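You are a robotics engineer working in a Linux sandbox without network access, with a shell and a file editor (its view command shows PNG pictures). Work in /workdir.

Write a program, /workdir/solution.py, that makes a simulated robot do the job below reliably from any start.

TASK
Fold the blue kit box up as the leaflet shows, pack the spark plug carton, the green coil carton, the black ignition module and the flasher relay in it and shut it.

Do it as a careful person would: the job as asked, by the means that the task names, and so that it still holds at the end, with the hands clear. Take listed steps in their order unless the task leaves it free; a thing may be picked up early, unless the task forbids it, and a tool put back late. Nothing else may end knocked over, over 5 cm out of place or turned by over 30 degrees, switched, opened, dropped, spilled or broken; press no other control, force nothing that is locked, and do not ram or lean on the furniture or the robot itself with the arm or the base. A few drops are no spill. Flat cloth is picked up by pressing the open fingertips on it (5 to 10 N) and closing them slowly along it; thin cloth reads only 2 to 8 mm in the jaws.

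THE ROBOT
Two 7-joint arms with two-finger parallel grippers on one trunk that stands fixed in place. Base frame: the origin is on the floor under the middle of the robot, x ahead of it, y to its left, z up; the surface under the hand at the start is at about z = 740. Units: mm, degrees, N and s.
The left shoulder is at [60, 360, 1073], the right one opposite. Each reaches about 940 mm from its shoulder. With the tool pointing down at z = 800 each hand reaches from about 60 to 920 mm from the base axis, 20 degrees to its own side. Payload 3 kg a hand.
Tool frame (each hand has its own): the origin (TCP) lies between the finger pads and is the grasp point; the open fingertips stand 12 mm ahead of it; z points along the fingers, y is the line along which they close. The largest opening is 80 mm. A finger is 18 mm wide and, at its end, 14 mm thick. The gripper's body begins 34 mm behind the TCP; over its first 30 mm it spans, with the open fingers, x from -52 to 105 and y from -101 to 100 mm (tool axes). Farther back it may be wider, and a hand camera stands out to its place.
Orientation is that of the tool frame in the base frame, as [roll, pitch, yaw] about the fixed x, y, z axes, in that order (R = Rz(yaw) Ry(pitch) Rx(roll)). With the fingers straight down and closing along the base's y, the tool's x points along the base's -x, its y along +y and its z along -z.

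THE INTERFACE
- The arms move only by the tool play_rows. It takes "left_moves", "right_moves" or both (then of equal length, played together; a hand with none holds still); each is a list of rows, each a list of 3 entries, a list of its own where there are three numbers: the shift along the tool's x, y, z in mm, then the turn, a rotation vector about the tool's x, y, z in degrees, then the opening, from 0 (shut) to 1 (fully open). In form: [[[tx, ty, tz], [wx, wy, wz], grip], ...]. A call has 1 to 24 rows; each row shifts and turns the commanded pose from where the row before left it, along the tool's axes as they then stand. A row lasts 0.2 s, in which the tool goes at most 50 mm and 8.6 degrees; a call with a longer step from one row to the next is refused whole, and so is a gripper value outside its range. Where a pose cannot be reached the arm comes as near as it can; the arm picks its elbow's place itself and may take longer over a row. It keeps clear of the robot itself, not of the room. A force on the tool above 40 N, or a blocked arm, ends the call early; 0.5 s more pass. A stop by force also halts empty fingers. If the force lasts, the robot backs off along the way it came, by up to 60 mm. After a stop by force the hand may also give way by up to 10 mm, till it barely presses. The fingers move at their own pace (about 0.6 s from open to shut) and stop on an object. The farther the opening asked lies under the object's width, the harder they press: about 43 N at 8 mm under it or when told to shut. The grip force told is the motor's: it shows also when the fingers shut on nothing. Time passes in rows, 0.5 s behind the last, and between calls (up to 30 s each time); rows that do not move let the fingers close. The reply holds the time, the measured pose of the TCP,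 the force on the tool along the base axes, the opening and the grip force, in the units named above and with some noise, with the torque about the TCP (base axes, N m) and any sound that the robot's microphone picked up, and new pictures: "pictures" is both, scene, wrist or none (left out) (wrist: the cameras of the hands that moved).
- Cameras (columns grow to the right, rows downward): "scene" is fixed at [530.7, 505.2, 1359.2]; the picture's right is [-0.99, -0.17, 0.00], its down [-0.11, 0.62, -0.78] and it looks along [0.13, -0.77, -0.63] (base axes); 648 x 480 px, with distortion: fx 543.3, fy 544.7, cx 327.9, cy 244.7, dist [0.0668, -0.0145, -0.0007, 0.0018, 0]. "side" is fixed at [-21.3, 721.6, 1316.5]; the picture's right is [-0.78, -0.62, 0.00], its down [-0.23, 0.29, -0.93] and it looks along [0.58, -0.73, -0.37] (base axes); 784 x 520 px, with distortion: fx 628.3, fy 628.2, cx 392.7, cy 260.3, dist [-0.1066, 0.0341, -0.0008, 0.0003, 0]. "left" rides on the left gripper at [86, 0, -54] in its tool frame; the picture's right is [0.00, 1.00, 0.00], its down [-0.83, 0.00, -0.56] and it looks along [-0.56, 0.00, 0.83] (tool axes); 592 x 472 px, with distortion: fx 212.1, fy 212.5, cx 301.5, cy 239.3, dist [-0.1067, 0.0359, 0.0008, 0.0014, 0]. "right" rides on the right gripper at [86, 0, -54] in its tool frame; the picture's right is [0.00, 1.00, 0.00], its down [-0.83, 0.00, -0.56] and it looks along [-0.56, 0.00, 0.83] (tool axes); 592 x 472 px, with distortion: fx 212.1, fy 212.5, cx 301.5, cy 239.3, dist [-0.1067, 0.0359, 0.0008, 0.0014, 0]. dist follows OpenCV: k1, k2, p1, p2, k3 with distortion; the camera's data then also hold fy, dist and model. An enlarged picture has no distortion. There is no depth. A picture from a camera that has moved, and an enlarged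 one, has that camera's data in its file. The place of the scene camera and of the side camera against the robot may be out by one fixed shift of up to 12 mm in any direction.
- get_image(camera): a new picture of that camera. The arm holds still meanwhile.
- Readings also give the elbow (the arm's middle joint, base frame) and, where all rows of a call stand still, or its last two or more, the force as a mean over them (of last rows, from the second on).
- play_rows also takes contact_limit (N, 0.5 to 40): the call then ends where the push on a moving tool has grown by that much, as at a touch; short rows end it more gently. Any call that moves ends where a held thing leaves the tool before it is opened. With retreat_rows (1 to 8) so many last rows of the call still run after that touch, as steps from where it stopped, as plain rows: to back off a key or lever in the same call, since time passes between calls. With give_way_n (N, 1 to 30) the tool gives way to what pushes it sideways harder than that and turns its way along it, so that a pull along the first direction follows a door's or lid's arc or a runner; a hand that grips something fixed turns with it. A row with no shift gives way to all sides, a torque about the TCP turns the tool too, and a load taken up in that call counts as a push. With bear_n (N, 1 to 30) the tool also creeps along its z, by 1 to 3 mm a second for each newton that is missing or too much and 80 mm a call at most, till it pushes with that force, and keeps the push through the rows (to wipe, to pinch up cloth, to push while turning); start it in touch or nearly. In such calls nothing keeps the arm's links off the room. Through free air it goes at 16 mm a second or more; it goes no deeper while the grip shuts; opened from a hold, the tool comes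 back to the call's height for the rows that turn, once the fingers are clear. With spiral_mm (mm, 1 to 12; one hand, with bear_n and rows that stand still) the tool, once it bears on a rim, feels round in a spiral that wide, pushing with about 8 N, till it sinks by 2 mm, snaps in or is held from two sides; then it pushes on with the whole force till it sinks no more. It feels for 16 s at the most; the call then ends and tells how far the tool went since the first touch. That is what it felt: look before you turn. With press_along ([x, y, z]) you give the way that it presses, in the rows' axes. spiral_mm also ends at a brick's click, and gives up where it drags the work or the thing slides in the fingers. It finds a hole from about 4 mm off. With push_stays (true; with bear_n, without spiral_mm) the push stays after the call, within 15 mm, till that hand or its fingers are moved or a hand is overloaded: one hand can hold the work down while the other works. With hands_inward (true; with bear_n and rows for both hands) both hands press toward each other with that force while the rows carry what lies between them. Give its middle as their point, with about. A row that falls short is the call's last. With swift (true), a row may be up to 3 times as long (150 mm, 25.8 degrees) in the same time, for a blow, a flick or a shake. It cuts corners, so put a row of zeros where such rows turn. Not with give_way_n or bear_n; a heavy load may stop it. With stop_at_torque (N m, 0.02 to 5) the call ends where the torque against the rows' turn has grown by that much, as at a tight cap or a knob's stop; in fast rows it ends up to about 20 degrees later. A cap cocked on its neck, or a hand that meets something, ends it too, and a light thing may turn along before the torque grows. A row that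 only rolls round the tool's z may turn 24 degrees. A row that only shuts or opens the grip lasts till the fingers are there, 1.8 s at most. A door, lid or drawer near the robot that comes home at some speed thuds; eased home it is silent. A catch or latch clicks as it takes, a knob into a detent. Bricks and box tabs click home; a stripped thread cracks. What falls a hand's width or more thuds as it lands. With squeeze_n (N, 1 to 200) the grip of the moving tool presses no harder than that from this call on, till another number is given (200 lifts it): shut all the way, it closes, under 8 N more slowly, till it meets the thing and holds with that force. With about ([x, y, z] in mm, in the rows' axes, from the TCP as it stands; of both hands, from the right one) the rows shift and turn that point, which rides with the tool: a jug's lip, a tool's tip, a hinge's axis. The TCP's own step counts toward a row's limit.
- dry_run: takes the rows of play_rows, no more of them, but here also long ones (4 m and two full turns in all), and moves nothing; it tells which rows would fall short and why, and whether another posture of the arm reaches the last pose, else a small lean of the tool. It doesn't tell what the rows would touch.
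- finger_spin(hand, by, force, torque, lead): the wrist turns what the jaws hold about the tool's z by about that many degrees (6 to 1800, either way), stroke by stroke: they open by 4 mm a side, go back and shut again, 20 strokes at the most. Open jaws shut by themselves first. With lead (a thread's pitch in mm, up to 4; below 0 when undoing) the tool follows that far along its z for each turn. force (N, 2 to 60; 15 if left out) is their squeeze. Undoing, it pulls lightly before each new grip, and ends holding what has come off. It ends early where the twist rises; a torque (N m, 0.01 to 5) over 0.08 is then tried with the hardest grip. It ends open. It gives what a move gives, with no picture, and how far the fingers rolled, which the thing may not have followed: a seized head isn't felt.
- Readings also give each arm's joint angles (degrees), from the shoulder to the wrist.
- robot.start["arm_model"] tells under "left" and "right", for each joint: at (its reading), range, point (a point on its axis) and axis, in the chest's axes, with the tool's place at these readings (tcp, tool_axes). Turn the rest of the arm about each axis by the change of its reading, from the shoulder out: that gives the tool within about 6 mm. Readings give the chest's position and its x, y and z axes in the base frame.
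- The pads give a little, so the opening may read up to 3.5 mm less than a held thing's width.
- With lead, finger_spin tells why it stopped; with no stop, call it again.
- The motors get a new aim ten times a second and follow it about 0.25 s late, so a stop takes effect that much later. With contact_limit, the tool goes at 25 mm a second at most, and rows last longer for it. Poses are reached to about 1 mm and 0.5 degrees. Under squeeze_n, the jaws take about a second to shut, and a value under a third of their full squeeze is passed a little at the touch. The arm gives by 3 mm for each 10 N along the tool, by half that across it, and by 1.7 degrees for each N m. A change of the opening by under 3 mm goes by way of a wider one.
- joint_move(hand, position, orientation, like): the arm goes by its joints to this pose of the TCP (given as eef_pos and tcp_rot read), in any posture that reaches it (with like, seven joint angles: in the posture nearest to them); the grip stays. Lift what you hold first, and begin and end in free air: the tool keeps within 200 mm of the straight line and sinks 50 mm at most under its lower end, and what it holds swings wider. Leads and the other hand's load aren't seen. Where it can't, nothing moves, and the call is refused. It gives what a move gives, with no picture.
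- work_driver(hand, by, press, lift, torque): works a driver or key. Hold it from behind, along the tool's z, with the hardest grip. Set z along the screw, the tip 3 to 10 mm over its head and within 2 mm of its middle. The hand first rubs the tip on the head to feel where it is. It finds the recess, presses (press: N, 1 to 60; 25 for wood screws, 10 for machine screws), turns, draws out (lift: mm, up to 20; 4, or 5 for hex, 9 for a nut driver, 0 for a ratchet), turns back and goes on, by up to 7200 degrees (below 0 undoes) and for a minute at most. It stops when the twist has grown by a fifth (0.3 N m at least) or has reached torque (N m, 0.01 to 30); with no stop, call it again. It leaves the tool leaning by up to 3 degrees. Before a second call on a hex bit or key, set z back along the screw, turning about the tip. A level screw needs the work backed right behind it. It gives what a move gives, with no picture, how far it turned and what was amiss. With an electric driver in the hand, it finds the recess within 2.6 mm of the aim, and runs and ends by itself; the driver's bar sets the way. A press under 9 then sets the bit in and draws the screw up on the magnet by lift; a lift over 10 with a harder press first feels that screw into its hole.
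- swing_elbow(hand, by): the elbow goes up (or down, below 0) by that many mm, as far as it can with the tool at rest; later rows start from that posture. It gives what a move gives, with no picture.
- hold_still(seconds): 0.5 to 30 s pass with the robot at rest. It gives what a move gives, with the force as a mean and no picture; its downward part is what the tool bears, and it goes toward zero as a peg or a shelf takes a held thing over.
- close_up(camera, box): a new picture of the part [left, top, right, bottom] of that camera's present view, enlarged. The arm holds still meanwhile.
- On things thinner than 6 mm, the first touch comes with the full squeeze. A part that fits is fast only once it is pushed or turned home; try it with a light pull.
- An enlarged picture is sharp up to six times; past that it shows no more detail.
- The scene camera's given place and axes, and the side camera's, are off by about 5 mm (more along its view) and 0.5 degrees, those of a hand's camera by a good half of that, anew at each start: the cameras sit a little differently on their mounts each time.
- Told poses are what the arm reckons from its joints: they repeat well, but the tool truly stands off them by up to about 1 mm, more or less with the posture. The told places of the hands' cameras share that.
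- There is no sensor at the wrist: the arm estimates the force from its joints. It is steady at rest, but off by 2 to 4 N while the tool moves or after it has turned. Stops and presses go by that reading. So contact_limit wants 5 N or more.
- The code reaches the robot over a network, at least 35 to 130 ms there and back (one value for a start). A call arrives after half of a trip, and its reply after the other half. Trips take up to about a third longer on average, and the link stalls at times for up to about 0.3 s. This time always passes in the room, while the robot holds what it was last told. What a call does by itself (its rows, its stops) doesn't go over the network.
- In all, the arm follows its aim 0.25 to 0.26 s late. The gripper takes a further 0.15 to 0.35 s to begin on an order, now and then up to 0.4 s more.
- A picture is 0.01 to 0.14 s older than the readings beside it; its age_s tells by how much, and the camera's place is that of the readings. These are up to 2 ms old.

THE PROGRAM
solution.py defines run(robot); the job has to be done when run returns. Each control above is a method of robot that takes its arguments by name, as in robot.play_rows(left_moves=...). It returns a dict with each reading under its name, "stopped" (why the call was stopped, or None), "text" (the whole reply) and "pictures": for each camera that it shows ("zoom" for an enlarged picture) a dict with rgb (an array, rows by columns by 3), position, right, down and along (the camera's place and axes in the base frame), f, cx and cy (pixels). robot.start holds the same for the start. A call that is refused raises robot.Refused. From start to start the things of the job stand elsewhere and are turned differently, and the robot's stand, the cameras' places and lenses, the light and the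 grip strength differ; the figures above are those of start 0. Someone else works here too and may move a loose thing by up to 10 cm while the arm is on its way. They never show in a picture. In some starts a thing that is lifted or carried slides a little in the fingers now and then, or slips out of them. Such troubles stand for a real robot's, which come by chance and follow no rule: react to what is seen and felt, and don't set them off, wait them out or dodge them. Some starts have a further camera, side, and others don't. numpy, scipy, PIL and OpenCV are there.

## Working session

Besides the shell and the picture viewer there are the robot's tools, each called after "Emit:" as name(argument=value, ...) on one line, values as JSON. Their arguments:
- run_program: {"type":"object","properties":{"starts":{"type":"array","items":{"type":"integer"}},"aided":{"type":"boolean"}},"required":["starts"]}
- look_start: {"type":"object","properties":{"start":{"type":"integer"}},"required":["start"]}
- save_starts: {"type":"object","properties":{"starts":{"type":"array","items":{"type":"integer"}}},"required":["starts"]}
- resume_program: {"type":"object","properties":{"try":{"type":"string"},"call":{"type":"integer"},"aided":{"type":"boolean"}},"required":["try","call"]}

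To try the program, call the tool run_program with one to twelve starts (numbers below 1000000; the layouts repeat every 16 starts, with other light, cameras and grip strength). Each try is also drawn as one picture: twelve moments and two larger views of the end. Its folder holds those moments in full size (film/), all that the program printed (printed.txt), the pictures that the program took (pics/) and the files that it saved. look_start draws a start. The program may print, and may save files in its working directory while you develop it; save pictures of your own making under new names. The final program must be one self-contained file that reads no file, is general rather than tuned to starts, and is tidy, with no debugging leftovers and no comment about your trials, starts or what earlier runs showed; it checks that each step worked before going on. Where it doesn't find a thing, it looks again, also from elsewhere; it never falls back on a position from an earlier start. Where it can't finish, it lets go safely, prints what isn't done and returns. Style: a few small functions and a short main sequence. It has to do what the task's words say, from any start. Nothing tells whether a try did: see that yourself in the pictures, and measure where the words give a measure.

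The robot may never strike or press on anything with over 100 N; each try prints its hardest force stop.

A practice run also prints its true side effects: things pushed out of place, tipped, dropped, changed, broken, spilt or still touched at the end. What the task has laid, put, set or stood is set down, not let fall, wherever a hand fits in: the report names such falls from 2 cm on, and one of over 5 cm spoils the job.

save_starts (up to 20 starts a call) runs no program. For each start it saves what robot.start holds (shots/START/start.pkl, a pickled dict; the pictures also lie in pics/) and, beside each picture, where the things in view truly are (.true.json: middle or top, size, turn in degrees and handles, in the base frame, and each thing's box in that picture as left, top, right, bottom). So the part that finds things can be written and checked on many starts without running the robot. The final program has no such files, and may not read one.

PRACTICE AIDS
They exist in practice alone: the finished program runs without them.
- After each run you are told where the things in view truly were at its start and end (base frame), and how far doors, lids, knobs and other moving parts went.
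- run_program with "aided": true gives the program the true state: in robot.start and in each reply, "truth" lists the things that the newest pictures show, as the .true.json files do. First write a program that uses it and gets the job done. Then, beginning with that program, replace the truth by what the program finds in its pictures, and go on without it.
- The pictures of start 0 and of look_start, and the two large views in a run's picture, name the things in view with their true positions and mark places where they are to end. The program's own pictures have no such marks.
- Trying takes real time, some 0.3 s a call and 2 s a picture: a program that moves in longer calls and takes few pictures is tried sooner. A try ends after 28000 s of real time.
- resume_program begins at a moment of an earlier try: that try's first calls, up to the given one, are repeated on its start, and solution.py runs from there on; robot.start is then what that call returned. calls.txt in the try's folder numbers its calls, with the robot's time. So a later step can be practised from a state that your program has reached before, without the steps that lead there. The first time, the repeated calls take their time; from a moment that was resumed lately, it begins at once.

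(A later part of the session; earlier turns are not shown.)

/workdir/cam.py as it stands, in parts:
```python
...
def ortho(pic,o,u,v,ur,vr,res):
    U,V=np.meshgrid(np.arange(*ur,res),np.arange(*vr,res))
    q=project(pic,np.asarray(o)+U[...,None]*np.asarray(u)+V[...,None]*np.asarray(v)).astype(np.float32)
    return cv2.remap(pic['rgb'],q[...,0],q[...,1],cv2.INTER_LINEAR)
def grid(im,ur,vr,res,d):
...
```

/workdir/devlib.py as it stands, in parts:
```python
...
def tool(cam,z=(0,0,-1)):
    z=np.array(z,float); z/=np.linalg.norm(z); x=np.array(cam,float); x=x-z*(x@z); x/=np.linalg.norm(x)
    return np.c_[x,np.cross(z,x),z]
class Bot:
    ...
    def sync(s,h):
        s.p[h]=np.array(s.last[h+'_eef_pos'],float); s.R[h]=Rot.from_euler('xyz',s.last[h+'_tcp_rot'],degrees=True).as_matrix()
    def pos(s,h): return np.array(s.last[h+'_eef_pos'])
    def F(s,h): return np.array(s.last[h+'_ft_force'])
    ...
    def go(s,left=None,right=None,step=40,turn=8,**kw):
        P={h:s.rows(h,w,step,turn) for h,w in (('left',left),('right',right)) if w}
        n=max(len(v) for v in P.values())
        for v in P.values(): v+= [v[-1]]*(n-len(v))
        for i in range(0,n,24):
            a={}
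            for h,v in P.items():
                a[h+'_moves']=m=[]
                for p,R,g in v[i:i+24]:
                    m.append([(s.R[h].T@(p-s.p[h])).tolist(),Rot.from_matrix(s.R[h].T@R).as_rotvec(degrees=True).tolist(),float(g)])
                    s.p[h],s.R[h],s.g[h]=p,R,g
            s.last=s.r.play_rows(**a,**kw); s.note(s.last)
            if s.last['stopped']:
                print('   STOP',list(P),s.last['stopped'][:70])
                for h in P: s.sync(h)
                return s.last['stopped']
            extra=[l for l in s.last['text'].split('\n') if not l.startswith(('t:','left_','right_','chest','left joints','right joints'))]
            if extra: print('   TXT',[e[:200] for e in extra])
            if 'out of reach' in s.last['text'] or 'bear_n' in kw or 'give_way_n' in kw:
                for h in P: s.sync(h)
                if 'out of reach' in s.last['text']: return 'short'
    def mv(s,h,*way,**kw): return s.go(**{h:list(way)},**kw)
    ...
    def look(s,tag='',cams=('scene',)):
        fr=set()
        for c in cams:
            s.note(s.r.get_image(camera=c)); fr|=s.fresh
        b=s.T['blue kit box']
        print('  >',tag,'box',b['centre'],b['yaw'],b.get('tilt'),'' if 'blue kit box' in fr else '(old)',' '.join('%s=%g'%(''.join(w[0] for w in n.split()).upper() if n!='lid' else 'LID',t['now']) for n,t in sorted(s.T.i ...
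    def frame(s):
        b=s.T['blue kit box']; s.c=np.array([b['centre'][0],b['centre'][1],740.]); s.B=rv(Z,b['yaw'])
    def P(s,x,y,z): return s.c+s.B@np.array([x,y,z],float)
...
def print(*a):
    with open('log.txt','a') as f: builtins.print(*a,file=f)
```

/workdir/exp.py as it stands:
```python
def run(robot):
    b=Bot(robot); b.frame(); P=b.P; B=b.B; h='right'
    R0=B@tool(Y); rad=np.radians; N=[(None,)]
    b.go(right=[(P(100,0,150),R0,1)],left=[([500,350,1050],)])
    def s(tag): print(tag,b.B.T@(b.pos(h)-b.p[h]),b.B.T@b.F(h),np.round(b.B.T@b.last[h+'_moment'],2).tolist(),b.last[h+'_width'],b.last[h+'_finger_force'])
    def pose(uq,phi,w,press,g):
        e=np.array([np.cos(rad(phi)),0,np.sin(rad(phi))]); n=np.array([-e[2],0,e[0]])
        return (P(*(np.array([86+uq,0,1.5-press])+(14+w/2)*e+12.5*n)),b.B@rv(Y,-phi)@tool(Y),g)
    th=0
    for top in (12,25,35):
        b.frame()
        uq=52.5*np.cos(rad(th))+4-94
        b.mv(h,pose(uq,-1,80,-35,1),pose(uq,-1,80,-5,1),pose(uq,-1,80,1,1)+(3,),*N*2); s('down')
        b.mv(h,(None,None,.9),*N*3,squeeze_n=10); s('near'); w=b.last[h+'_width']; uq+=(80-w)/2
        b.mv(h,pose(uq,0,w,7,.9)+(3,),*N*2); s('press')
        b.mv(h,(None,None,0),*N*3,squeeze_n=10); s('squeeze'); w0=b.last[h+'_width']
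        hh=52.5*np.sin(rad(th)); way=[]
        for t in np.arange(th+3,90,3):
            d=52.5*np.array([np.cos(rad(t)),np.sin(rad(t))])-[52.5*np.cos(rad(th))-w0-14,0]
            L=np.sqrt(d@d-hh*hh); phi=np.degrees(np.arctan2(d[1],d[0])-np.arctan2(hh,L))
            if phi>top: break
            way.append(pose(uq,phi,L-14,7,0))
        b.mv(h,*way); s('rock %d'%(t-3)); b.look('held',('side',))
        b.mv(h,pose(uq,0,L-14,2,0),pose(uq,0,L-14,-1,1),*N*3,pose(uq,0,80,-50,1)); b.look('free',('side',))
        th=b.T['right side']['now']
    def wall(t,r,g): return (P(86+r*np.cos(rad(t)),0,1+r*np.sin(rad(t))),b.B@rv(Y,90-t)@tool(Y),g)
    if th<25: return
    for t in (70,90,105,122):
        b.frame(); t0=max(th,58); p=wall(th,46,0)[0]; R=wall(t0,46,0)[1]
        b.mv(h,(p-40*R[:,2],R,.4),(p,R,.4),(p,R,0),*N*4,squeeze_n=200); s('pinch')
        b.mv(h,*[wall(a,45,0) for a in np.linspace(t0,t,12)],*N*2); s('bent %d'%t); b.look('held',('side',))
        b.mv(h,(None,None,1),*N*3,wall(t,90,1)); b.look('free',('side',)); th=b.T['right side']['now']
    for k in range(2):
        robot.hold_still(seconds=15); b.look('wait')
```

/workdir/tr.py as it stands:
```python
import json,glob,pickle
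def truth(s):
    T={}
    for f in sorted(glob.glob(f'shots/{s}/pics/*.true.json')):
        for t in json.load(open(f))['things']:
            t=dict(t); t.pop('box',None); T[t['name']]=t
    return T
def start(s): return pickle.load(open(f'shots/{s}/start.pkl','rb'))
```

Emit:
run_program(starts=[8], aided=true)

```text
start 8: the program ran to its end; ended at 55 s after 25 calls; force stops 0; side effects: none; picture: runs/011_start8/film.png
truly, at the start (base frame, mm): blue kit box middle [692.0, -93.0, 741.0], turned 177.0 degrees; spark plug carton middle [876.0, -511.0, 752.0], turned -179.0 degrees; blue kit box inside top [692.0, -94.0, 742.0], turned 177.0 degrees; green coil carton middle [658.0, -501.0, 762.0], turned -29.0 degrees; black ignition module middle [590.0, 140.0, 751.0], turned 46.0 degrees; flasher relay middle [751.0, 150.0, 760.0], turned 35.0 degrees; blue kit box right front ear middle [586.0, 14.0, 741.0], turned to -0.0 degrees (shut 90.0, open 0.0); blue kit box right side middle [581.0, -87.0, 741.0], turned to -0.0 degrees (shut 90.0, open 0.0); blue kit box wall top middle [699.0, 36.0, 741.0], turned to -0.0 degrees (shut 90.0, open 0.0); blue kit box inner wall middle [700.0, 64.0, 741.0], turned to -0.0 degrees (shut 90.0, open 0.0); blue kit box front wall middle [697.0, 8.0, 741.0], turned to -0.0 degrees (shut 90.0, open 0.0); blue kit box right lid wing middle [580.0, -289.0, 741.0], turned to 0.0 degrees (shut 90.0, open 0.0); blue kit box right back ear middle [576.0, -187.0, 741.0], turned to 0.0 degrees (shut 90.0, open 0.0); blue kit box lid flap middle [678.0, -383.0, 741.0], turned to 0.0 degrees (shut 90.0, open 0.0); blue kit box lid middle [683.0, -290.0, 741.0], turned to 0.0 degrees (shut 90.0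, open 0.0); blue kit box back wall middle [687.0, -193.0, 741.0], turned to -0.0 degrees (shut 90.0, open 0.0)
truly, at the end (base frame, mm): blue kit box middle [665.0, -90.0, 741.0], turned 180.0 degrees; spark plug carton middle [876.0, -511.0, 752.0], turned -179.0 degrees; blue kit box inside top [665.0, -91.0, 742.0], turned 180.0 degrees; green coil carton middle [658.0, -501.0, 762.0], turned -29.0 degrees; black ignition module middle [590.0, 140.0, 751.0], turned 46.0 degrees; flasher relay middle [751.0, 150.0, 760.0], turned 35.0 degrees; blue kit box right side middle [552.0, -89.0, 741.0], turned to 0.0 degrees (shut 90.0, open 0.0); blue kit box right back ear middle [552.0, -189.0, 741.0], turned to 0.3 degrees (shut 90.0, open 0.0); blue kit box right front ear middle [553.0, 12.0, 741.0], turned to 0.1 degrees (shut 90.0, open 0.0); blue kit box back wall middle [664.0, -190.0, 741.0], turned to 0.0 degrees (shut 90.0, open 0.0); blue kit box front wall middle [665.0, 11.0, 741.0], turned to 0.0 degrees (shut 90.0, open 0.0); blue kit box wall top middle [665.0, 39.0, 741.0], turned to 0.0 degrees (shut 90.0, open 0.0); blue kit box inner wall middle [666.0, 67.0, 741.0], turned to 0.0 degrees (shut 90.0, open 0.0); blue kit box right lid wing middle [561.0, -290.0, 741.0], turned to 0.1 degrees (shut 90.0, open 0.0); blue kit box left side middle [777.0, -90.0, 741.0], turned to 0.2 degrees (shut 90.0, open 0.0); blue kit box lid middle [663.0, -287.0, 741.0], turned to -0.0 degrees (shut 90.0, open 0.0)
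truly, parts that move: blue kit box right front ear turns from 90 (shut) to 0 (open) degrees: -0 at the start, -0 to 0.1 on the way, 0.1 at the end; blue kit box right side turns from 90 (shut) to 0 (open) degrees: -0 at the start, -0 to 1.2 on the way, 0 at the end; blue kit box wall top turns from 90 (shut) to 0 (open) degrees: -0 at the start, -0 to -0 on the way, 0 at the end; blue kit box inner wall turns from 90 (shut) to 0 (open) degrees: -0 at the start, -0 to -0 on the way, 0 at the end; blue kit box front wall turns from 90 (shut) to 0 (open) degrees: -0 at the start, -0 to 0.1 on the way, 0 at the end; blue kit box right lid wing turns from 90 (shut) to 0 (open) degrees: 0 at the start, 0 to 0.1 on the way, 0.1 at the end; blue kit box right back ear turns from 90 (shut) to 0 (open) degrees: 0 at the start, 0 to 0.3 on the way, 0.3 at the end; blue kit box lid flap turns from 90 (shut) to 0 (open) degrees: 0 at the start, 0 to 0 on the way, 0 at the end
```

```bash
cd /workdir; ./lg
```

```text
/workdir/runs/011_start8
down [-0.5 -0.2  1.4] [4.6 0.3 5.7] [0.06, 0.76, -0.07] 79.8 0.0
near [-0.4 -0.4  1.5] [ 4.4 -0.4  6.1] [0.12, 0.49, -0.13] 72.7 0.1
press [-0.7 -0.7  6.4] [ 7.7  1.8 15.4] [0.21, 1.07, -0.16] 72.2 0.0
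squeeze [-1.  -0.8  6.4] [ 7.5  1.3 14.7] [0.2, 1.14, -0.16] 70.3 9.8
rock 18 [-3.  -0.7  4.8] [ 2.2 -0.5 11.1] [0.14, 1.34, -0.21] 52.6 0.2
  > held box [690.0, -91.0, 741.0] 178.0 0  RS=1.2
  > free box [688.0, -92.0, 741.0] 178.0 0  
down [ 0.2 -0.   1.7] [ 5.  -0.9  4.2] [0.09, 0.64, -0.12] 79.8 0.0
near [ 0.1 -0.3  1.7] [ 2.9 -1.1  5. ] [0.15, 0.5, -0.06] 73.6 0.0
press [-1.7 -0.7  6.6] [ 4.8  0.3 14.3] [0.33, 0.91, -0.1] 72.0 0.1
squeeze [-1.8 -0.7  6.7] [ 4.4 -1.2 12.6] [0.31, 0.97, -0.08] 71.4 8.6
rock 39 [-1.2 -0.7  2.6] [ 3.1 -0.1  5.6] [0.01, 0.86, 0.02] 43.5 0.1
  > held box [681.0, -91.0, 741.0] 178.0 0  
  > free box [676.0, -91.0, 741.0] 179.0 0  
down [-0.2  0.1  1.6] [2.6 0.  3.5] [0.06, 0.55, -0.07] 79.7 0.6
near [ 0.1 -0.1  1.6] [ 3.3 -0.4  3.3] [0.04, 0.44, -0.05] 73.8 0.4
press [-0.7 -0.4  6.5] [ 7.7  2.2 13.7] [-0.01, 1.08, 0.01] 73.6 3.8
squeeze [-0.9 -0.5  6.5] [ 6.9  2.1 13.4] [0.0, 1.08, 0.02] 73.4 10.3
rock 57 [0.1 0.4 0.7] [5.  0.9 2.1] [0.12, 0.65, 0.04] 20.2 0.0
  > held box [665.0, -90.0, 741.0] 180.0 0  
  > free box [665.0, -90.0, 741.0] 180.0 0  
```

```bash
cd /workdir; sed -n '13,19p' runs/010_start8/calls.txt; python3 - <<'E'
s=open('exp.py').read()
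s=s.replace("    b.go(right=[(P(100,0,150),R0,1)],left=[([500,350,1050],)])\n","""    b.go(right=[(b.p[h]+100*Z,)],left=[(b.p['left']+100*Z,),([500,350,1050],)])
    b.go(right=[(P(100,0,150),tool(-X),1),(None,R0)]); b.look('',('side',))
""").replace("b=Bot(robot); b.frame()","b=Bot(robot); b.look(); b.frame()").replace("    th=0\n","    th=b.T['right side']['now']\n").replace("(12,25,35)","(10,14,18)")
open('exp.py','w').write(s)
E
cat devlib.py exp.py > solution.py
```

```text
13 23.4 s play_rows
14 23.4 s get_image
15 25.9 s play_rows
16 26.0 s get_image
17 27.3 s play_rows
18 27.4 s get_image
19 27.4 s get_image
```

Emit:
resume_program(try="010_start8", call=16, aided=true)

```text
start 8: the program ran to its end; ended at 83 s after 28 calls; force stops 3, the hardest at 40 N; side effects: none; picture: runs/012_start8/film.png
truly, at the start (base frame, mm): blue kit box middle [692.0, -93.0, 741.0], turned 177.0 degrees; spark plug carton middle [876.0, -511.0, 752.0], turned -179.0 degrees; blue kit box inside top [692.0, -94.0, 742.0], turned 177.0 degrees; green coil carton middle [658.0, -501.0, 762.0], turned -29.0 degrees; black ignition module middle [590.0, 140.0, 751.0], turned 46.0 degrees; flasher relay middle [751.0, 150.0, 760.0], turned 35.0 degrees; blue kit box right front ear middle [586.0, 14.0, 741.0], turned to -0.0 degrees (shut 90.0, open 0.0); blue kit box right side middle [581.0, -87.0, 741.0], turned to -0.0 degrees (shut 90.0, open 0.0); blue kit box wall top middle [699.0, 36.0, 741.0], turned to -0.0 degrees (shut 90.0, open 0.0); blue kit box inner wall middle [700.0, 64.0, 741.0], turned to -0.0 degrees (shut 90.0, open 0.0); blue kit box front wall middle [697.0, 8.0, 741.0], turned to -0.0 degrees (shut 90.0, open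 0.0); blue kit box right lid wing middle [580.0, -289.0, 741.0], turned to 0.0 degrees (shut 90.0, open 0.0); blue kit box right back ear middle [576.0, -187.0, 741.0], turned to 0.0 degrees (shut 90.0, open 0.0); blue kit box lid flap middle [678.0, -383.0, 741.0], turned to 0.0 degrees (shut 90.0, open 0.0); blue kit box lid middle [683.0, -290.0, 741.0], turned to 0.0 degrees (shut 90.0, open 0.0); blue kit box back wall middle [687.0, -193.0, 741.0], turned to -0.0 degrees (shut 90.0, open 0.0)
truly, at the end (base frame, mm): blue kit box middle [733.0, -95.0, 741.0], turned 175.0 degrees; spark plug carton middle [876.0, -511.0, 752.0], turned -179.0 degrees; blue kit box inside top [733.0, -96.0, 742.0], turned 175.0 degrees; green coil carton middle [658.0, -501.0, 762.0], turned -29.0 degrees; black ignition module middle [590.0, 140.0, 751.0], turned 46.0 degrees; flasher relay middle [751.0, 150.0, 760.0], turned 35.0 degrees; blue kit box right side middle [622.0, -86.0, 747.0], turned to 13.6 degrees (shut 90.0, open 0.0); blue kit box right back ear middle [614.0, -186.0, 747.0], turned to 0.0 degrees (shut 90.0, open 0.0); blue kit box right front ear middle [630.0, 15.0, 747.0], turned to -0.1 degrees (shut 90.0, open 0.0); blue kit box back wall middle [725.0, -195.0, 741.0], turned to 0.0 degrees (shut 90.0, open 0.0); blue kit box front wall middle [741.0, 5.0, 741.0], turned to 0.1 degrees (shut 90.0, open 0.0); blue kit box wall top middle [743.0, 34.0, 741.0], turned to -0.0 degrees (shut 90.0, open 0.0); blue kit box inner wall middle [746.0, 62.0, 741.0], turned to -0.0 degrees (shut 90.0, open 0.0); blue kit box right lid wing middle [614.0, -287.0, 741.0], turned to 0.1 degrees (shut 90.0, open 0.0); blue kit box lid middle [717.0, -292.0, 741.0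], turned to -0.0 degrees (shut 90.0, open 0.0); blue kit box left side middle [845.0, -104.0, 741.0], turned to 0.5 degrees (shut 90.0, open 0.0)
truly, parts that move: blue kit box right front ear turns from 90 (shut) to 0 (open) degrees: -0 at the start, -0.1 to -0 on the way, -0.1 at the end; blue kit box right side turns from 90 (shut) to 0 (open) degrees: -0 at the start, -0 to 38.7 on the way, 13.6 at the end; blue kit box wall top turns from 90 (shut) to 0 (open) degrees: -0 at the start, -0.1 to -0 on the way, -0 at the end; blue kit box inner wall turns from 90 (shut) to 0 (open) degrees: -0 at the start, -0 to -0 on the way, -0 at the end; blue kit box front wall turns from 90 (shut) to 0 (open) degrees: -0 at the start, -0 to 0.2 on the way, 0.1 at the end; blue kit box right lid wing turns from 90 (shut) to 0 (open) degrees: 0 at the start, 0 to 0.1 on the way, 0.1 at the end; blue kit box right back ear turns from 90 (shut) to 0 (open) degrees: 0 at the start, 0 to 0.1 on the way, 0 at the end; blue kit box lid flap turns from 90 (shut) to 0 (open) degrees: 0 at the start, 0 to 0 on the way, 0 at the end
```

```bash
cd /workdir; ./lg
```

```text
/workdir/runs/012_start8
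  >  box [700.0, -94.0, 741.0] 176.0 0  RS=8.1
  >  box [698.0, -94.0, 741.0] 176.0 0  RS=8.1
   STOP ['right'] stopped in row 6 (right hand): the force on the tool passed its limit 
down [0. 0. 0.] [ 3.4 -1.1  3. ] [0.17, 0.56, 0.01] 80.0 0.0
   TXT ['stops so far: 1, the hardest at 40 N']
near [ 0.  -0.2  0.2] [ 2.5 -0.   0.5] [0.09, 0.35, -0.03] 77.0 0.0
   TXT ['stops so far: 1, the hardest at 40 N']
press [ 0.2 -1.3  6.6] [ 9.  -1.1 15.7] [0.05, 0.9, -0.04] 71.9 0.0
   TXT ['stops so far: 1, the hardest at 40 N']
squeeze [-1.6 -0.9  6.6] [ 5.5  0.9 14.6] [-0.03, 1.03, -0.02] 66.1 9.0
   TXT ['stops so far: 1, the hardest at 40 N']
rock 23 [-0.6 -1.4  5.4] [ 6.6 -1.4 12.5] [-0.1, 1.04, 0.39] 62.4 7.2
  > held box [708.0, -95.0, 741.0] 176.0 0  RS=21.9
   STOP ['right'] stopped in row 2 (right hand): the force on the tool passed its limit 
  > free box [711.0, -96.0, 741.0] 175.0 0  RS=9.6
   TXT ['stops so far: 2, the hardest at 40 N']
down [-0.   0.2  1.6] [3.4 1.2 5.7] [0.08, 0.63, -0.06] 79.8 0.0
   TXT ['stops so far: 2, the hardest at 40 N']
near [-0.1  0.2  1.7] [4.9 1.2 4.2] [0.08, 0.84, -0.06] 74.2 0.1
   TXT ['stops so far: 2, the hardest at 40 N']
press [-1.2 -0.3  6.7] [ 4.4  2.7 14.5] [0.1, 1.06, -0.05] 72.1 0.1
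   TXT ['stops so far: 2, the hardest at 40 N']
squeeze [-1.5 -0.4  6.6] [ 3.1  0.9 13.5] [0.15, 1.03, -0.01] 68.7 7.2
   TXT ['stops so far: 2, the hardest at 40 N']
rock 30 [-0.1 -1.2  6.1] [ 8.8  1.6 14.8] [0.2, 1.05, 0.06] 65.1 9.6
  > held box [715.0, -94.0, 741.0] 175.0 0  RS=30.6
   STOP ['right'] stopped in row 2 (right hand): the force on the tool passed its limit 
  > free box [719.0, -95.0, 741.0] 175.0 0  RS=11.7
   TXT ['stops so far: 3, the hardest at 40 N']
down [-0.5  0.3  1.7] [ 3.1 -1.2  5.4] [0.04, 0.6, -0.04] 79.9 0.1
   TXT ['stops so far: 3, the hardest at 40 N']
near [-0.8  0.8  1.8] [4.8 1.6 6.8] [0.06, 0.76, -0.08] 74.2 0.2
   TXT ['stops so far: 3, the hardest at 40 N']
press [-2.  -0.   6.5] [ 4.2  1.3 13.3] [0.03, 1.02, -0.1] 73.0 0.0
   TXT ['stops so far: 3, the hardest at 40 N']
squeeze [-1.8 -0.3  6.7] [ 5.5  0.2 14.1] [-0.02, 1.07, -0.04] 65.8 8.3
   TXT ['stops so far: 3, the hardest at 40 N']
rock 38 [-0.6 -1.1  6.2] [ 8.4  0.3 14.4] [-0.0, 0.94, 0.27] 60.0 6.0
  > held box [727.0, -95.0, 741.0] 175.0 0  RS=38.7
   TXT ['stops so far: 3, the hardest at 40 N']
  > free box [733.0, -95.0, 741.0] 175.0 0  RS=13.6
```

```bash
cd /workdir; cp exp.py exp_rock.py; sed -i "s/'left joints','right joints'/'left joints','right joints','stops so'/" devlib.py
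cat > exp.py <<'E'
def run(robot):
    b=Bot(robot); b.look(); b.frame(); P=b.P; B=b.B
    def s(tag): print(tag,b.pos('left')-b.p['left'],b.last.get('left_mean force',b.F('left')),'r',b.pos('right'),b.F('right'))
    b.mv('left',(P(160,-50,45.),),(P(160,-50,20.),B@tool(-Y)),(P(160,-50,14.),None,None,3),(P(148,-50,14.),None,None,3),(None,),(None,)); s('edge')
    def arc(a,r=48): return P(86+14+r*np.cos(np.radians(a)),-50,7+r*np.sin(np.radians(a)))
    b.mv('left',*[(arc(a),) for a in range(10,51,4)],(None,),(None,)); s('50'); b.look('50')
    for x,z,w in ((115,42,0),(100,42,0),(100,42,0),(100,42,30),(88,42,0),(75,40,0),(70,30,0),(60,22,0),(60,17,0)):
        b.frame()
        b.mv('left',(P(max(x,75),-50,42),),(P(x,-50,z),),(None,),(None,),step=5); s('x%d'%x); 
        if w: b.last=robot.hold_still(seconds=w); s('waited')
        b.look('push',('scene','side'))
        b.mv('left',(P(x,-50,42),),(P(120,-50,42),),(P(160,-50,25),),(None,),(None,),step=15); b.look('off'); s('')
        a0=b.T['right side']['now']; b.frame()
        if a0<45: b.mv('left',*[(arc(a),) for a in np.arange(a0,51,4)])
    b.mv('left',(P(170,-50,45),))
    for k in range(2):
        robot.hold_still(seconds=15); b.look('wait')
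E
cat devlib.py exp.py > solution.py
```

```text
(no output)
```

Emit:
resume_program(try="010_start8", call=16, aided=true)

```text
start 8: the program ran to its end; ended at 157 s after 58 calls; force stops 0; side effects: kit box is still touched; picture: runs/013_start8/film.png
truly, at the start (base frame, mm): blue kit box middle [692.0, -93.0, 741.0], turned 177.0 degrees; spark plug carton middle [876.0, -511.0, 752.0], turned -179.0 degrees; blue kit box inside top [692.0, -94.0, 742.0], turned 177.0 degrees; green coil carton middle [658.0, -501.0, 762.0], turned -29.0 degrees; black ignition module middle [590.0, 140.0, 751.0], turned 46.0 degrees; flasher relay middle [751.0, 150.0, 760.0], turned 35.0 degrees; blue kit box right front ear middle [586.0, 14.0, 741.0], turned to -0.0 degrees (shut 90.0, open 0.0); blue kit box right side middle [581.0, -87.0, 741.0], turned to -0.0 degrees (shut 90.0, open 0.0); blue kit box wall top middle [699.0, 36.0, 741.0], turned to -0.0 degrees (shut 90.0, open 0.0); blue kit box inner wall middle [700.0, 64.0, 741.0], turned to -0.0 degrees (shut 90.0, open 0.0); blue kit box front wall middle [697.0, 8.0, 741.0], turned to -0.0 degrees (shut 90.0, open 0.0); blue kit box right lid wing middle [580.0, -289.0, 741.0], turned to 0.0 degrees (shut 90.0, open 0.0); blue kit box right back ear middle [576.0, -187.0, 741.0], turned to 0.0 degrees (shut 90.0, open 0.0); blue kit box lid flap middle [678.0, -383.0, 741.0], turned to 0.0 degrees (shut 90.0, open 0.0); blue kit box lid middle [683.0, -290.0, 741.0], turned to 0.0 degrees (shut 90.0, open 0.0); blue kit box back wall middle [687.0, -193.0, 741.0], turned to -0.0 degrees (shut 90.0, open 0.0)
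truly, at the end (base frame, mm): blue kit box middle [703.0, -93.0, 741.0], turned 174.0 degrees; spark plug carton middle [876.0, -511.0, 752.0], turned -179.0 degrees; blue kit box inside top [703.0, -94.0, 742.0], turned 174.0 degrees; black ignition module middle [590.0, 140.0, 751.0], turned 46.0 degrees; flasher relay middle [751.0, 150.0, 760.0], turned 35.0 degrees; blue kit box back wall middle [692.0, -193.0, 741.0], turned to 0.3 degrees (shut 90.0, open 0.0); blue kit box left back ear middle [804.0, -204.0, 741.0], turned to 0.4 degrees (shut 90.0, open 0.0); blue kit box right front ear middle [610.0, 11.0, 768.0], turned to -40.9 degrees (shut 90.0, open 0.0); blue kit box left side middle [814.0, -105.0, 741.0], turned to 0.4 degrees (shut 90.0, open 0.0); blue kit box right side middle [619.0, -85.0, 767.0], turned to 94.1 degrees (shut 90.0, open 0.0); blue kit box lid middle [682.0, -290.0, 741.0], turned to -0.3 degrees (shut 90.0, open 0.0); blue kit box right back ear middle [591.0, -175.0, 768.0], turned to -42.9 degrees (shut 90.0, open 0.0); blue kit box front wall middle [713.0, 7.0, 741.0], turned to 0.8 degrees (shut 90.0, open 0.0); blue kit box left front ear middle [824.0, -4.0, 741.0], turned to 0.4 degrees (shut 90.0, open 0.0); blue kit box wall top middle [716.0, 35.0, 742.0], turned to -0.0 degrees (shut 90.0, open 0.0); blue kit box inner wall middle [719.0, 63.0, 742.0], turned to -0.1 degrees (shut 90.0, open 0.0)
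truly, parts that move: blue kit box right front ear turns from 90 (shut) to 0 (open) degrees: -0 at the start, -80.8 to -0 on the way, -40.9 at the end; blue kit box right side turns from 90 (shut) to 0 (open) degrees: -0 at the start, -0 to 165.5 on the way, 94.1 at the end; blue kit box wall top turns from 90 (shut) to 0 (open) degrees: -0 at the start, -0 to -0 on the way, -0 at the end; blue kit box inner wall turns from 90 (shut) to 0 (open) degrees: -0 at the start, -0.1 to -0 on the way, -0.1 at the end; blue kit box front wall turns from 90 (shut) to 0 (open) degrees: -0 at the start, -0 to 0.9 on the way, 0.8 at the end; blue kit box right lid wing turns from 90 (shut) to 0 (open) degrees: 0 at the start, 0 to 0 on the way, 0 at the end; blue kit box right back ear turns from 90 (shut) to 0 (open) degrees: 0 at the start, -82 to 0.1 on the way, -42.9 at the end; blue kit box lid flap turns from 90 (shut) to 0 (open) degrees: 0 at the start, 0 to 0 on the way, 0 at the end
```

```bash
cd /workdir; ./lg
```

```text
/workdir/runs/013_start8
  >  box [700.0, -94.0, 741.0] 176.0 0  RS=8.1
edge [-1.6 -0.2 -0.4] [-2.28, 1.16, 0.97] r [ 749.8 -157.3  756.8] [ 6.1 -4.7 24.1]
50 [-1.8 -0.2  1.3] [-8.05, 3.23, 3.91] r [ 749.8 -157.3  756.8] [ 5.6 -4.3 24.1]
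  > 50 box [700.0, -94.0, 741.0] 176.0 0  RS=48.3
x115 [ 0.4 -1.2  3.3] [-3.04, 0.68, 5.91] r [ 749.8 -157.3  756.8] [ 5.2 -4.6 25.1]
  > push box [700.0, -94.0, 741.0] 176.0 0  RS=73.7
  > off box [700.0, -94.0, 741.0] 176.0 0  RS=36.3
 [ 0.4 -0.  -0.3] [1.15, 0.41, -1.11] r [ 749.8 -157.3  756.8] [ 4.5 -4.  25.7]
x100 [ 1.5 -1.2  5.8] [-3.15, 1.86, 9.45] r [ 749.7 -157.2  756.8] [ 6.  -5.1 24.9]
  > push box [700.0, -94.0, 741.0] 176.0 0  RS=91.2
  > off box [700.0, -94.0, 741.0] 176.0 0  RS=46.1
 [ 0.7 -0.6 -0.2] [0.79, 0.63, -1.14] r [ 749.7 -157.2  756.8] [ 4.9 -5.8 25.4]
x100 [-0.  -0.1 -0.2] [-0.42, -0.33, -0.74] r [ 749.6 -157.2  756.8] [ 5.  -4.9 24.5]
  > push box [700.0, -93.0, 741.0] 176.0 0  RS=94.9
  > off box [700.0, -93.0, 741.0] 176.0 0  RS=50.2
 [ 1.  -0.1 -0.4] [1.98, 0.47, -0.41] r [ 749.6 -157.1  756.8] [ 4.8 -5.3 25.1]
x100 [ 0.3  0.4 -0.4] [0.14, 0.98, -0.47] r [ 749.5 -157.1  756.8] [ 4.2 -4.4 26. ]
waited [ 0.3  0.4 -0.4] [0.07, 1.56, -0.44] r [ 749.4 -157.   756.8] [ 3.6 -4.7 25.9]
  > push box [700.0, -93.0, 741.0] 176.0 0  RS=95.3
  > off box [700.0, -93.0, 741.0] 176.0 0  RS=55.1
 [ 0.7  0.5 -0.4] [0.66, 1.57, -0.89] r [ 749.4 -157.   756.8] [ 3.5 -4.6 26.2]
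x88 [-0.1  0.6 -1.8] [-1.5, 1.43, -1.87] r [ 749.4 -156.9  756.8] [ 2.6 -5.4 24.5]
  > push box [700.0, -93.0, 741.0] 176.0 0  RS=114
  > off box [700.0, -93.0, 741.0] 176.0 0  RS=60.8
 [ 0.6 -0.  -0.9] [0.7, 0.52, -0.65] r [ 749.5 -156.9  757. ] [ 3.3 -5.8 24.4]
x75 [ 0.2  0.4 -1. ] [0.26, -1.15, 1.28] r [ 749.5 -156.8  757. ] [ 3.5 -4.9 25.5]
  > push box [700.0, -93.0, 741.0] 176.0 0  RS=135
  > off box [700.0, -93.0, 741.0] 176.0 0  RS=70.6
 [ 0.8 -0.  -1.8] [0.6, 0.74, -0.51] r [ 749.5 -156.8  757. ] [ 3.7 -4.4 26.4]
x70 [0.5 0.3 2. ] [-4.44, 3.58, 9.47] r [ 749.5 -156.8  757. ] [ 4.  -4.2 25.3]
  > push box [700.0, -93.0, 741.0] 175.0 0  RBE=-22.3 RFE=-22.3 RS=148.3
  > off box [700.0, -93.0, 741.0] 175.0 0  RBE=-7.4 RFE=-7.4 RS=78.6
 [-0.2  0.4 -3. ] [1.25, 0.82, 0.9] r [ 749.5 -156.8  757. ] [ 3.4 -4.7 25.4]
x60 [-1.5 -0.1  1.2] [-10.7, 5.23, 11.62] r [ 750.1 -157.4  756.7] [ 8.  -5.  24.4]
  > push box [702.0, -93.0, 741.0] 175.0 0  FW=0.7 RBE=-81.1 RFE=-76.2 RS=164.1
  > off box [702.0, -93.0, 741.0] 175.0 0  FW=0.7 RBE=-39 RFE=-36.3 RS=88.9
 [ 1.1  0.9 -4. ] [2.06, 0.64, -0.27] r [ 750.  -157.4  756.7] [ 6.8 -5.4 26. ]
x60 [-2.2 -0.2  3.9] [-15.15, 6.99, 19.17] r [ 750.4 -158.3  757. ] [ 6.8 -5.1 24.6]
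  > push box [703.0, -94.0, 741.0] 174.0 0  FW=0.9 RBE=-82 RFE=-80.8 RS=165.5
  > off box [703.0, -94.0, 741.0] 174.0 0  FW=0.9 RBE=-42.9 RFE=-40.9 RS=94.2
 [ 0.3  0.3 -5. ] [0.78, -0.25, 0.09] r [ 750.4 -158.2  757. ] [ 5.2 -5.6 26.1]
  > wait box [703.0, -93.0, 741.0] 174.0 0  FW=0.9 RBE=-42.9 RFE=-40.9 RS=94.1
  > wait box [703.0, -93.0, 741.0] 174.0 0  FW=0.8 RBE=-42.9 RFE=-40.9 RS=94.1
```

```bash
cd /workdir; cat > exp.py <<'E'
def run(robot):
    import time
    b=Bot(robot); b.look(); b.frame(); P=b.P; B=b.B
    def s(tag): print(tag,b.pos('left')-b.p['left'],b.last.get('left_mean force',b.F('left')))
    b.mv('left',(P(160,-50,45.),),(P(160,-50,20.),B@tool(-Y)),(P(160,-50,14.),None,None,3),(P(148,-50,14.),None,None,3),(None,),(None,))
    def arc(a,r=48): return P(86+14+r*np.cos(np.radians(a)),-50,7+r*np.sin(np.radians(a)))
    b.mv('left',*[(arc(a),) for a in range(10,51,4)],(None,),(None,))
    for w in (0,0,0,1,1,2,4,8):
        b.mv('left',(P(76,-50,44),),step=15); t0=time.time()
        for k in range(w): b.last=robot.hold_still(seconds=30)
        print('real',time.time()-t0)
        b.look('push %d'%w,('scene','side'))
        b.mv('left',(P(160,-50,44),),(None,),(None,),step=15); b.look('off'); b.sync('left')
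    for k in range(2):
        robot.hold_still(seconds=30); b.look('wait')
    # bend back from inside
    for x,z in ((90,45),(100,42),(106,34),(110,26)):
        b.mv('left',(P(160,-50,80),),(P(70,-50,80),),(P(70,-50,45),),(P(x,-50,z),None,None,10),(None,)); b.look('back',('scene','side'))
        b.mv('left',(P(70,-50,45),None,None,10),(P(70,-50,80),),(P(160,-50,80),)); b.look('off',('scene','side')); b.sync('left')
E
cat devlib.py exp.py > solution.py
```

```text
(no output)
```

Emit:
resume_program(try="010_start8", call=16, aided=true)

```text
start 8: the program ran to its end; ended at 633 s after 87 calls; force stops 0; side effects: kit box is still touched; picture: runs/014_start8/film.png
truly, at the start (base frame, mm): blue kit box middle [692.0, -93.0, 741.0], turned 177.0 degrees; spark plug carton middle [876.0, -511.0, 752.0], turned -179.0 degrees; blue kit box inside top [692.0, -94.0, 742.0], turned 177.0 degrees; green coil carton middle [658.0, -501.0, 762.0], turned -29.0 degrees; black ignition module middle [590.0, 140.0, 751.0], turned 46.0 degrees; flasher relay middle [751.0, 150.0, 760.0], turned 35.0 degrees; blue kit box right front ear middle [586.0, 14.0, 741.0], turned to -0.0 degrees (shut 90.0, open 0.0); blue kit box right side middle [581.0, -87.0, 741.0], turned to -0.0 degrees (shut 90.0, open 0.0); blue kit box wall top middle [699.0, 36.0, 741.0], turned to -0.0 degrees (shut 90.0, open 0.0); blue kit box inner wall middle [700.0, 64.0, 741.0], turned to -0.0 degrees (shut 90.0, open 0.0); blue kit box front wall middle [697.0, 8.0, 741.0], turned to -0.0 degrees (shut 90.0, open 0.0); blue kit box right lid wing middle [580.0, -289.0, 741.0], turned to 0.0 degrees (shut 90.0, open 0.0); blue kit box right back ear middle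 [576.0, -187.0, 741.0], turned to 0.0 degrees (shut 90.0, open 0.0); blue kit box lid flap middle [678.0, -383.0, 741.0], turned to 0.0 degrees (shut 90.0, open 0.0); blue kit box lid middle [683.0, -290.0, 741.0], turned to 0.0 degrees (shut 90.0, open 0.0); blue kit box back wall middle [687.0, -193.0, 741.0], turned to -0.0 degrees (shut 90.0, open 0.0)
truly, at the end (base frame, mm): blue kit box middle [700.0, -92.0, 741.0], turned 175.0 degrees; spark plug carton middle [876.0, -511.0, 752.0], turned -179.0 degrees; blue kit box inside top [700.0, -94.0, 742.0], turned 175.0 degrees; black ignition module middle [590.0, 140.0, 751.0], turned 46.0 degrees; flasher relay middle [751.0, 150.0, 760.0], turned 35.0 degrees; blue kit box back wall middle [691.0, -193.0, 741.0], turned to 0.3 degrees (shut 90.0, open 0.0); blue kit box left back ear middle [803.0, -201.0, 741.0], turned to 0.6 degrees (shut 90.0, open 0.0); blue kit box left side middle [811.0, -102.0, 741.0], turned to 0.5 degrees (shut 90.0, open 0.0); blue kit box right side middle [594.0, -84.0, 758.0], turned to 39.4 degrees (shut 90.0, open 0.0); blue kit box right front ear middle [603.0, 18.0, 757.0], turned to 0.0 degrees (shut 90.0, open 0.0); blue kit box lid middle [683.0, -289.0, 741.0], turned to -0.3 degrees (shut 90.0, open 0.0); blue kit box left lid wing middle [785.0, -302.0, 741.0], turned to 0.0 degrees (shut 90.0, open 0.0); blue kit box right back ear middle [586.0, -183.0, 757.0], turned to 0.1 degrees (shut 90.0, open 0.0); blue kit box front wall middle [708.0, 8.0, 741.0], turned to -0.0 degrees (shut 90.0, open 0.0); blue kit box left front ear middle [819.0, -1.0, 741.0], turned to -0.1 degrees (shut 90.0, open 0.0); blue kit box wall top middle [710.0, 36.0, 741.0], turned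 to -0.0 degrees (shut 90.0, open 0.0)
truly, parts that move: blue kit box right front ear turns from 90 (shut) to 0 (open) degrees: -0 at the start, -0 to -0 on the way, 0 at the end; blue kit box right side turns from 90 (shut) to 0 (open) degrees: -0 at the start, -0 to 129 on the way, 39.4 at the end; blue kit box wall top turns from 90 (shut) to 0 (open) degrees: -0 at the start, -0 to -0 on the way, -0 at the end; blue kit box inner wall turns from 90 (shut) to 0 (open) degrees: -0 at the start, -0 to -0 on the way, -0 at the end; blue kit box front wall turns from 90 (shut) to 0 (open) degrees: -0 at the start, -0 to 0.2 on the way, -0 at the end; blue kit box right lid wing turns from 90 (shut) to 0 (open) degrees: 0 at the start, 0 to 0 on the way, 0 at the end; blue kit box right back ear turns from 90 (shut) to 0 (open) degrees: 0 at the start, 0 to 0.1 on the way, 0.1 at the end; blue kit box lid flap turns from 90 (shut) to 0 (open) degrees: 0 at the start, 0 to 0 on the way, 0 at the end
```

```bash
cd /workdir; ./lg | sed 's/box \[.*\] 17[0-9].0 0//'
```

```text
/workdir/runs/014_start8
  >    RS=8.1
real 5.7220458984375e-06
  > push 0   RS=128.8
  > off   RS=64.1
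real 5.9604644775390625e-06
  > push 0   RS=128.9
  > off   RS=66.8
real 4.76837158203125e-06
  > push 0   RS=128.2
  > off   RS=68.7
real 21.85676622390747
  > push 1   RS=127.5
  > off   RS=74.8
real 22.11565327644348
  > push 1   RS=127.2
  > off   RS=74.8
real 45.56186246871948
  > push 2   RS=128.4
  > off   RS=75.7
real 85.00695300102234
  > push 4   RS=128.4
  > off   RS=75.8
real 168.16030859947205
  > push 8   RS=128.3
  > off   RS=75.9
  > wait   RS=75.9
  > wait   RS=75.9
  > back   RS=59.2
  > off   RS=60.6
  > back   LBE=0.6 RS=44.8
  > off   LBE=0.6 RS=60.6
  > back   LBE=0.6 RS=30.3
  > off   LBE=0.6 RS=53.6
  > back   LBE=0.6 RS=16.7
  > off   LBE=0.6 RS=39.4
```

```bash
cd /workdir
python3 -c "
from cam import *
from tr import *
from PIL import Image
ur,vr,res=(-800,400),(440,1140),2.5
ims=[]
for s in range(16):
    p=start(s)['pictures']['scene']
    im=grid(ortho(p,[0,0,740],[0,1,0],[1,0,0],ur,vr,res),ur,vr,res,100); cv2.putText(im,str(s),(440,270),0,.7,(255,255,255),2); ims.append(im)
Image.fromarray(np.vstack([np.hstack(ims[i:i+4]) for i in range(0,16,4)])).save('pics/a.png')
"
```

```text
(no output)
```

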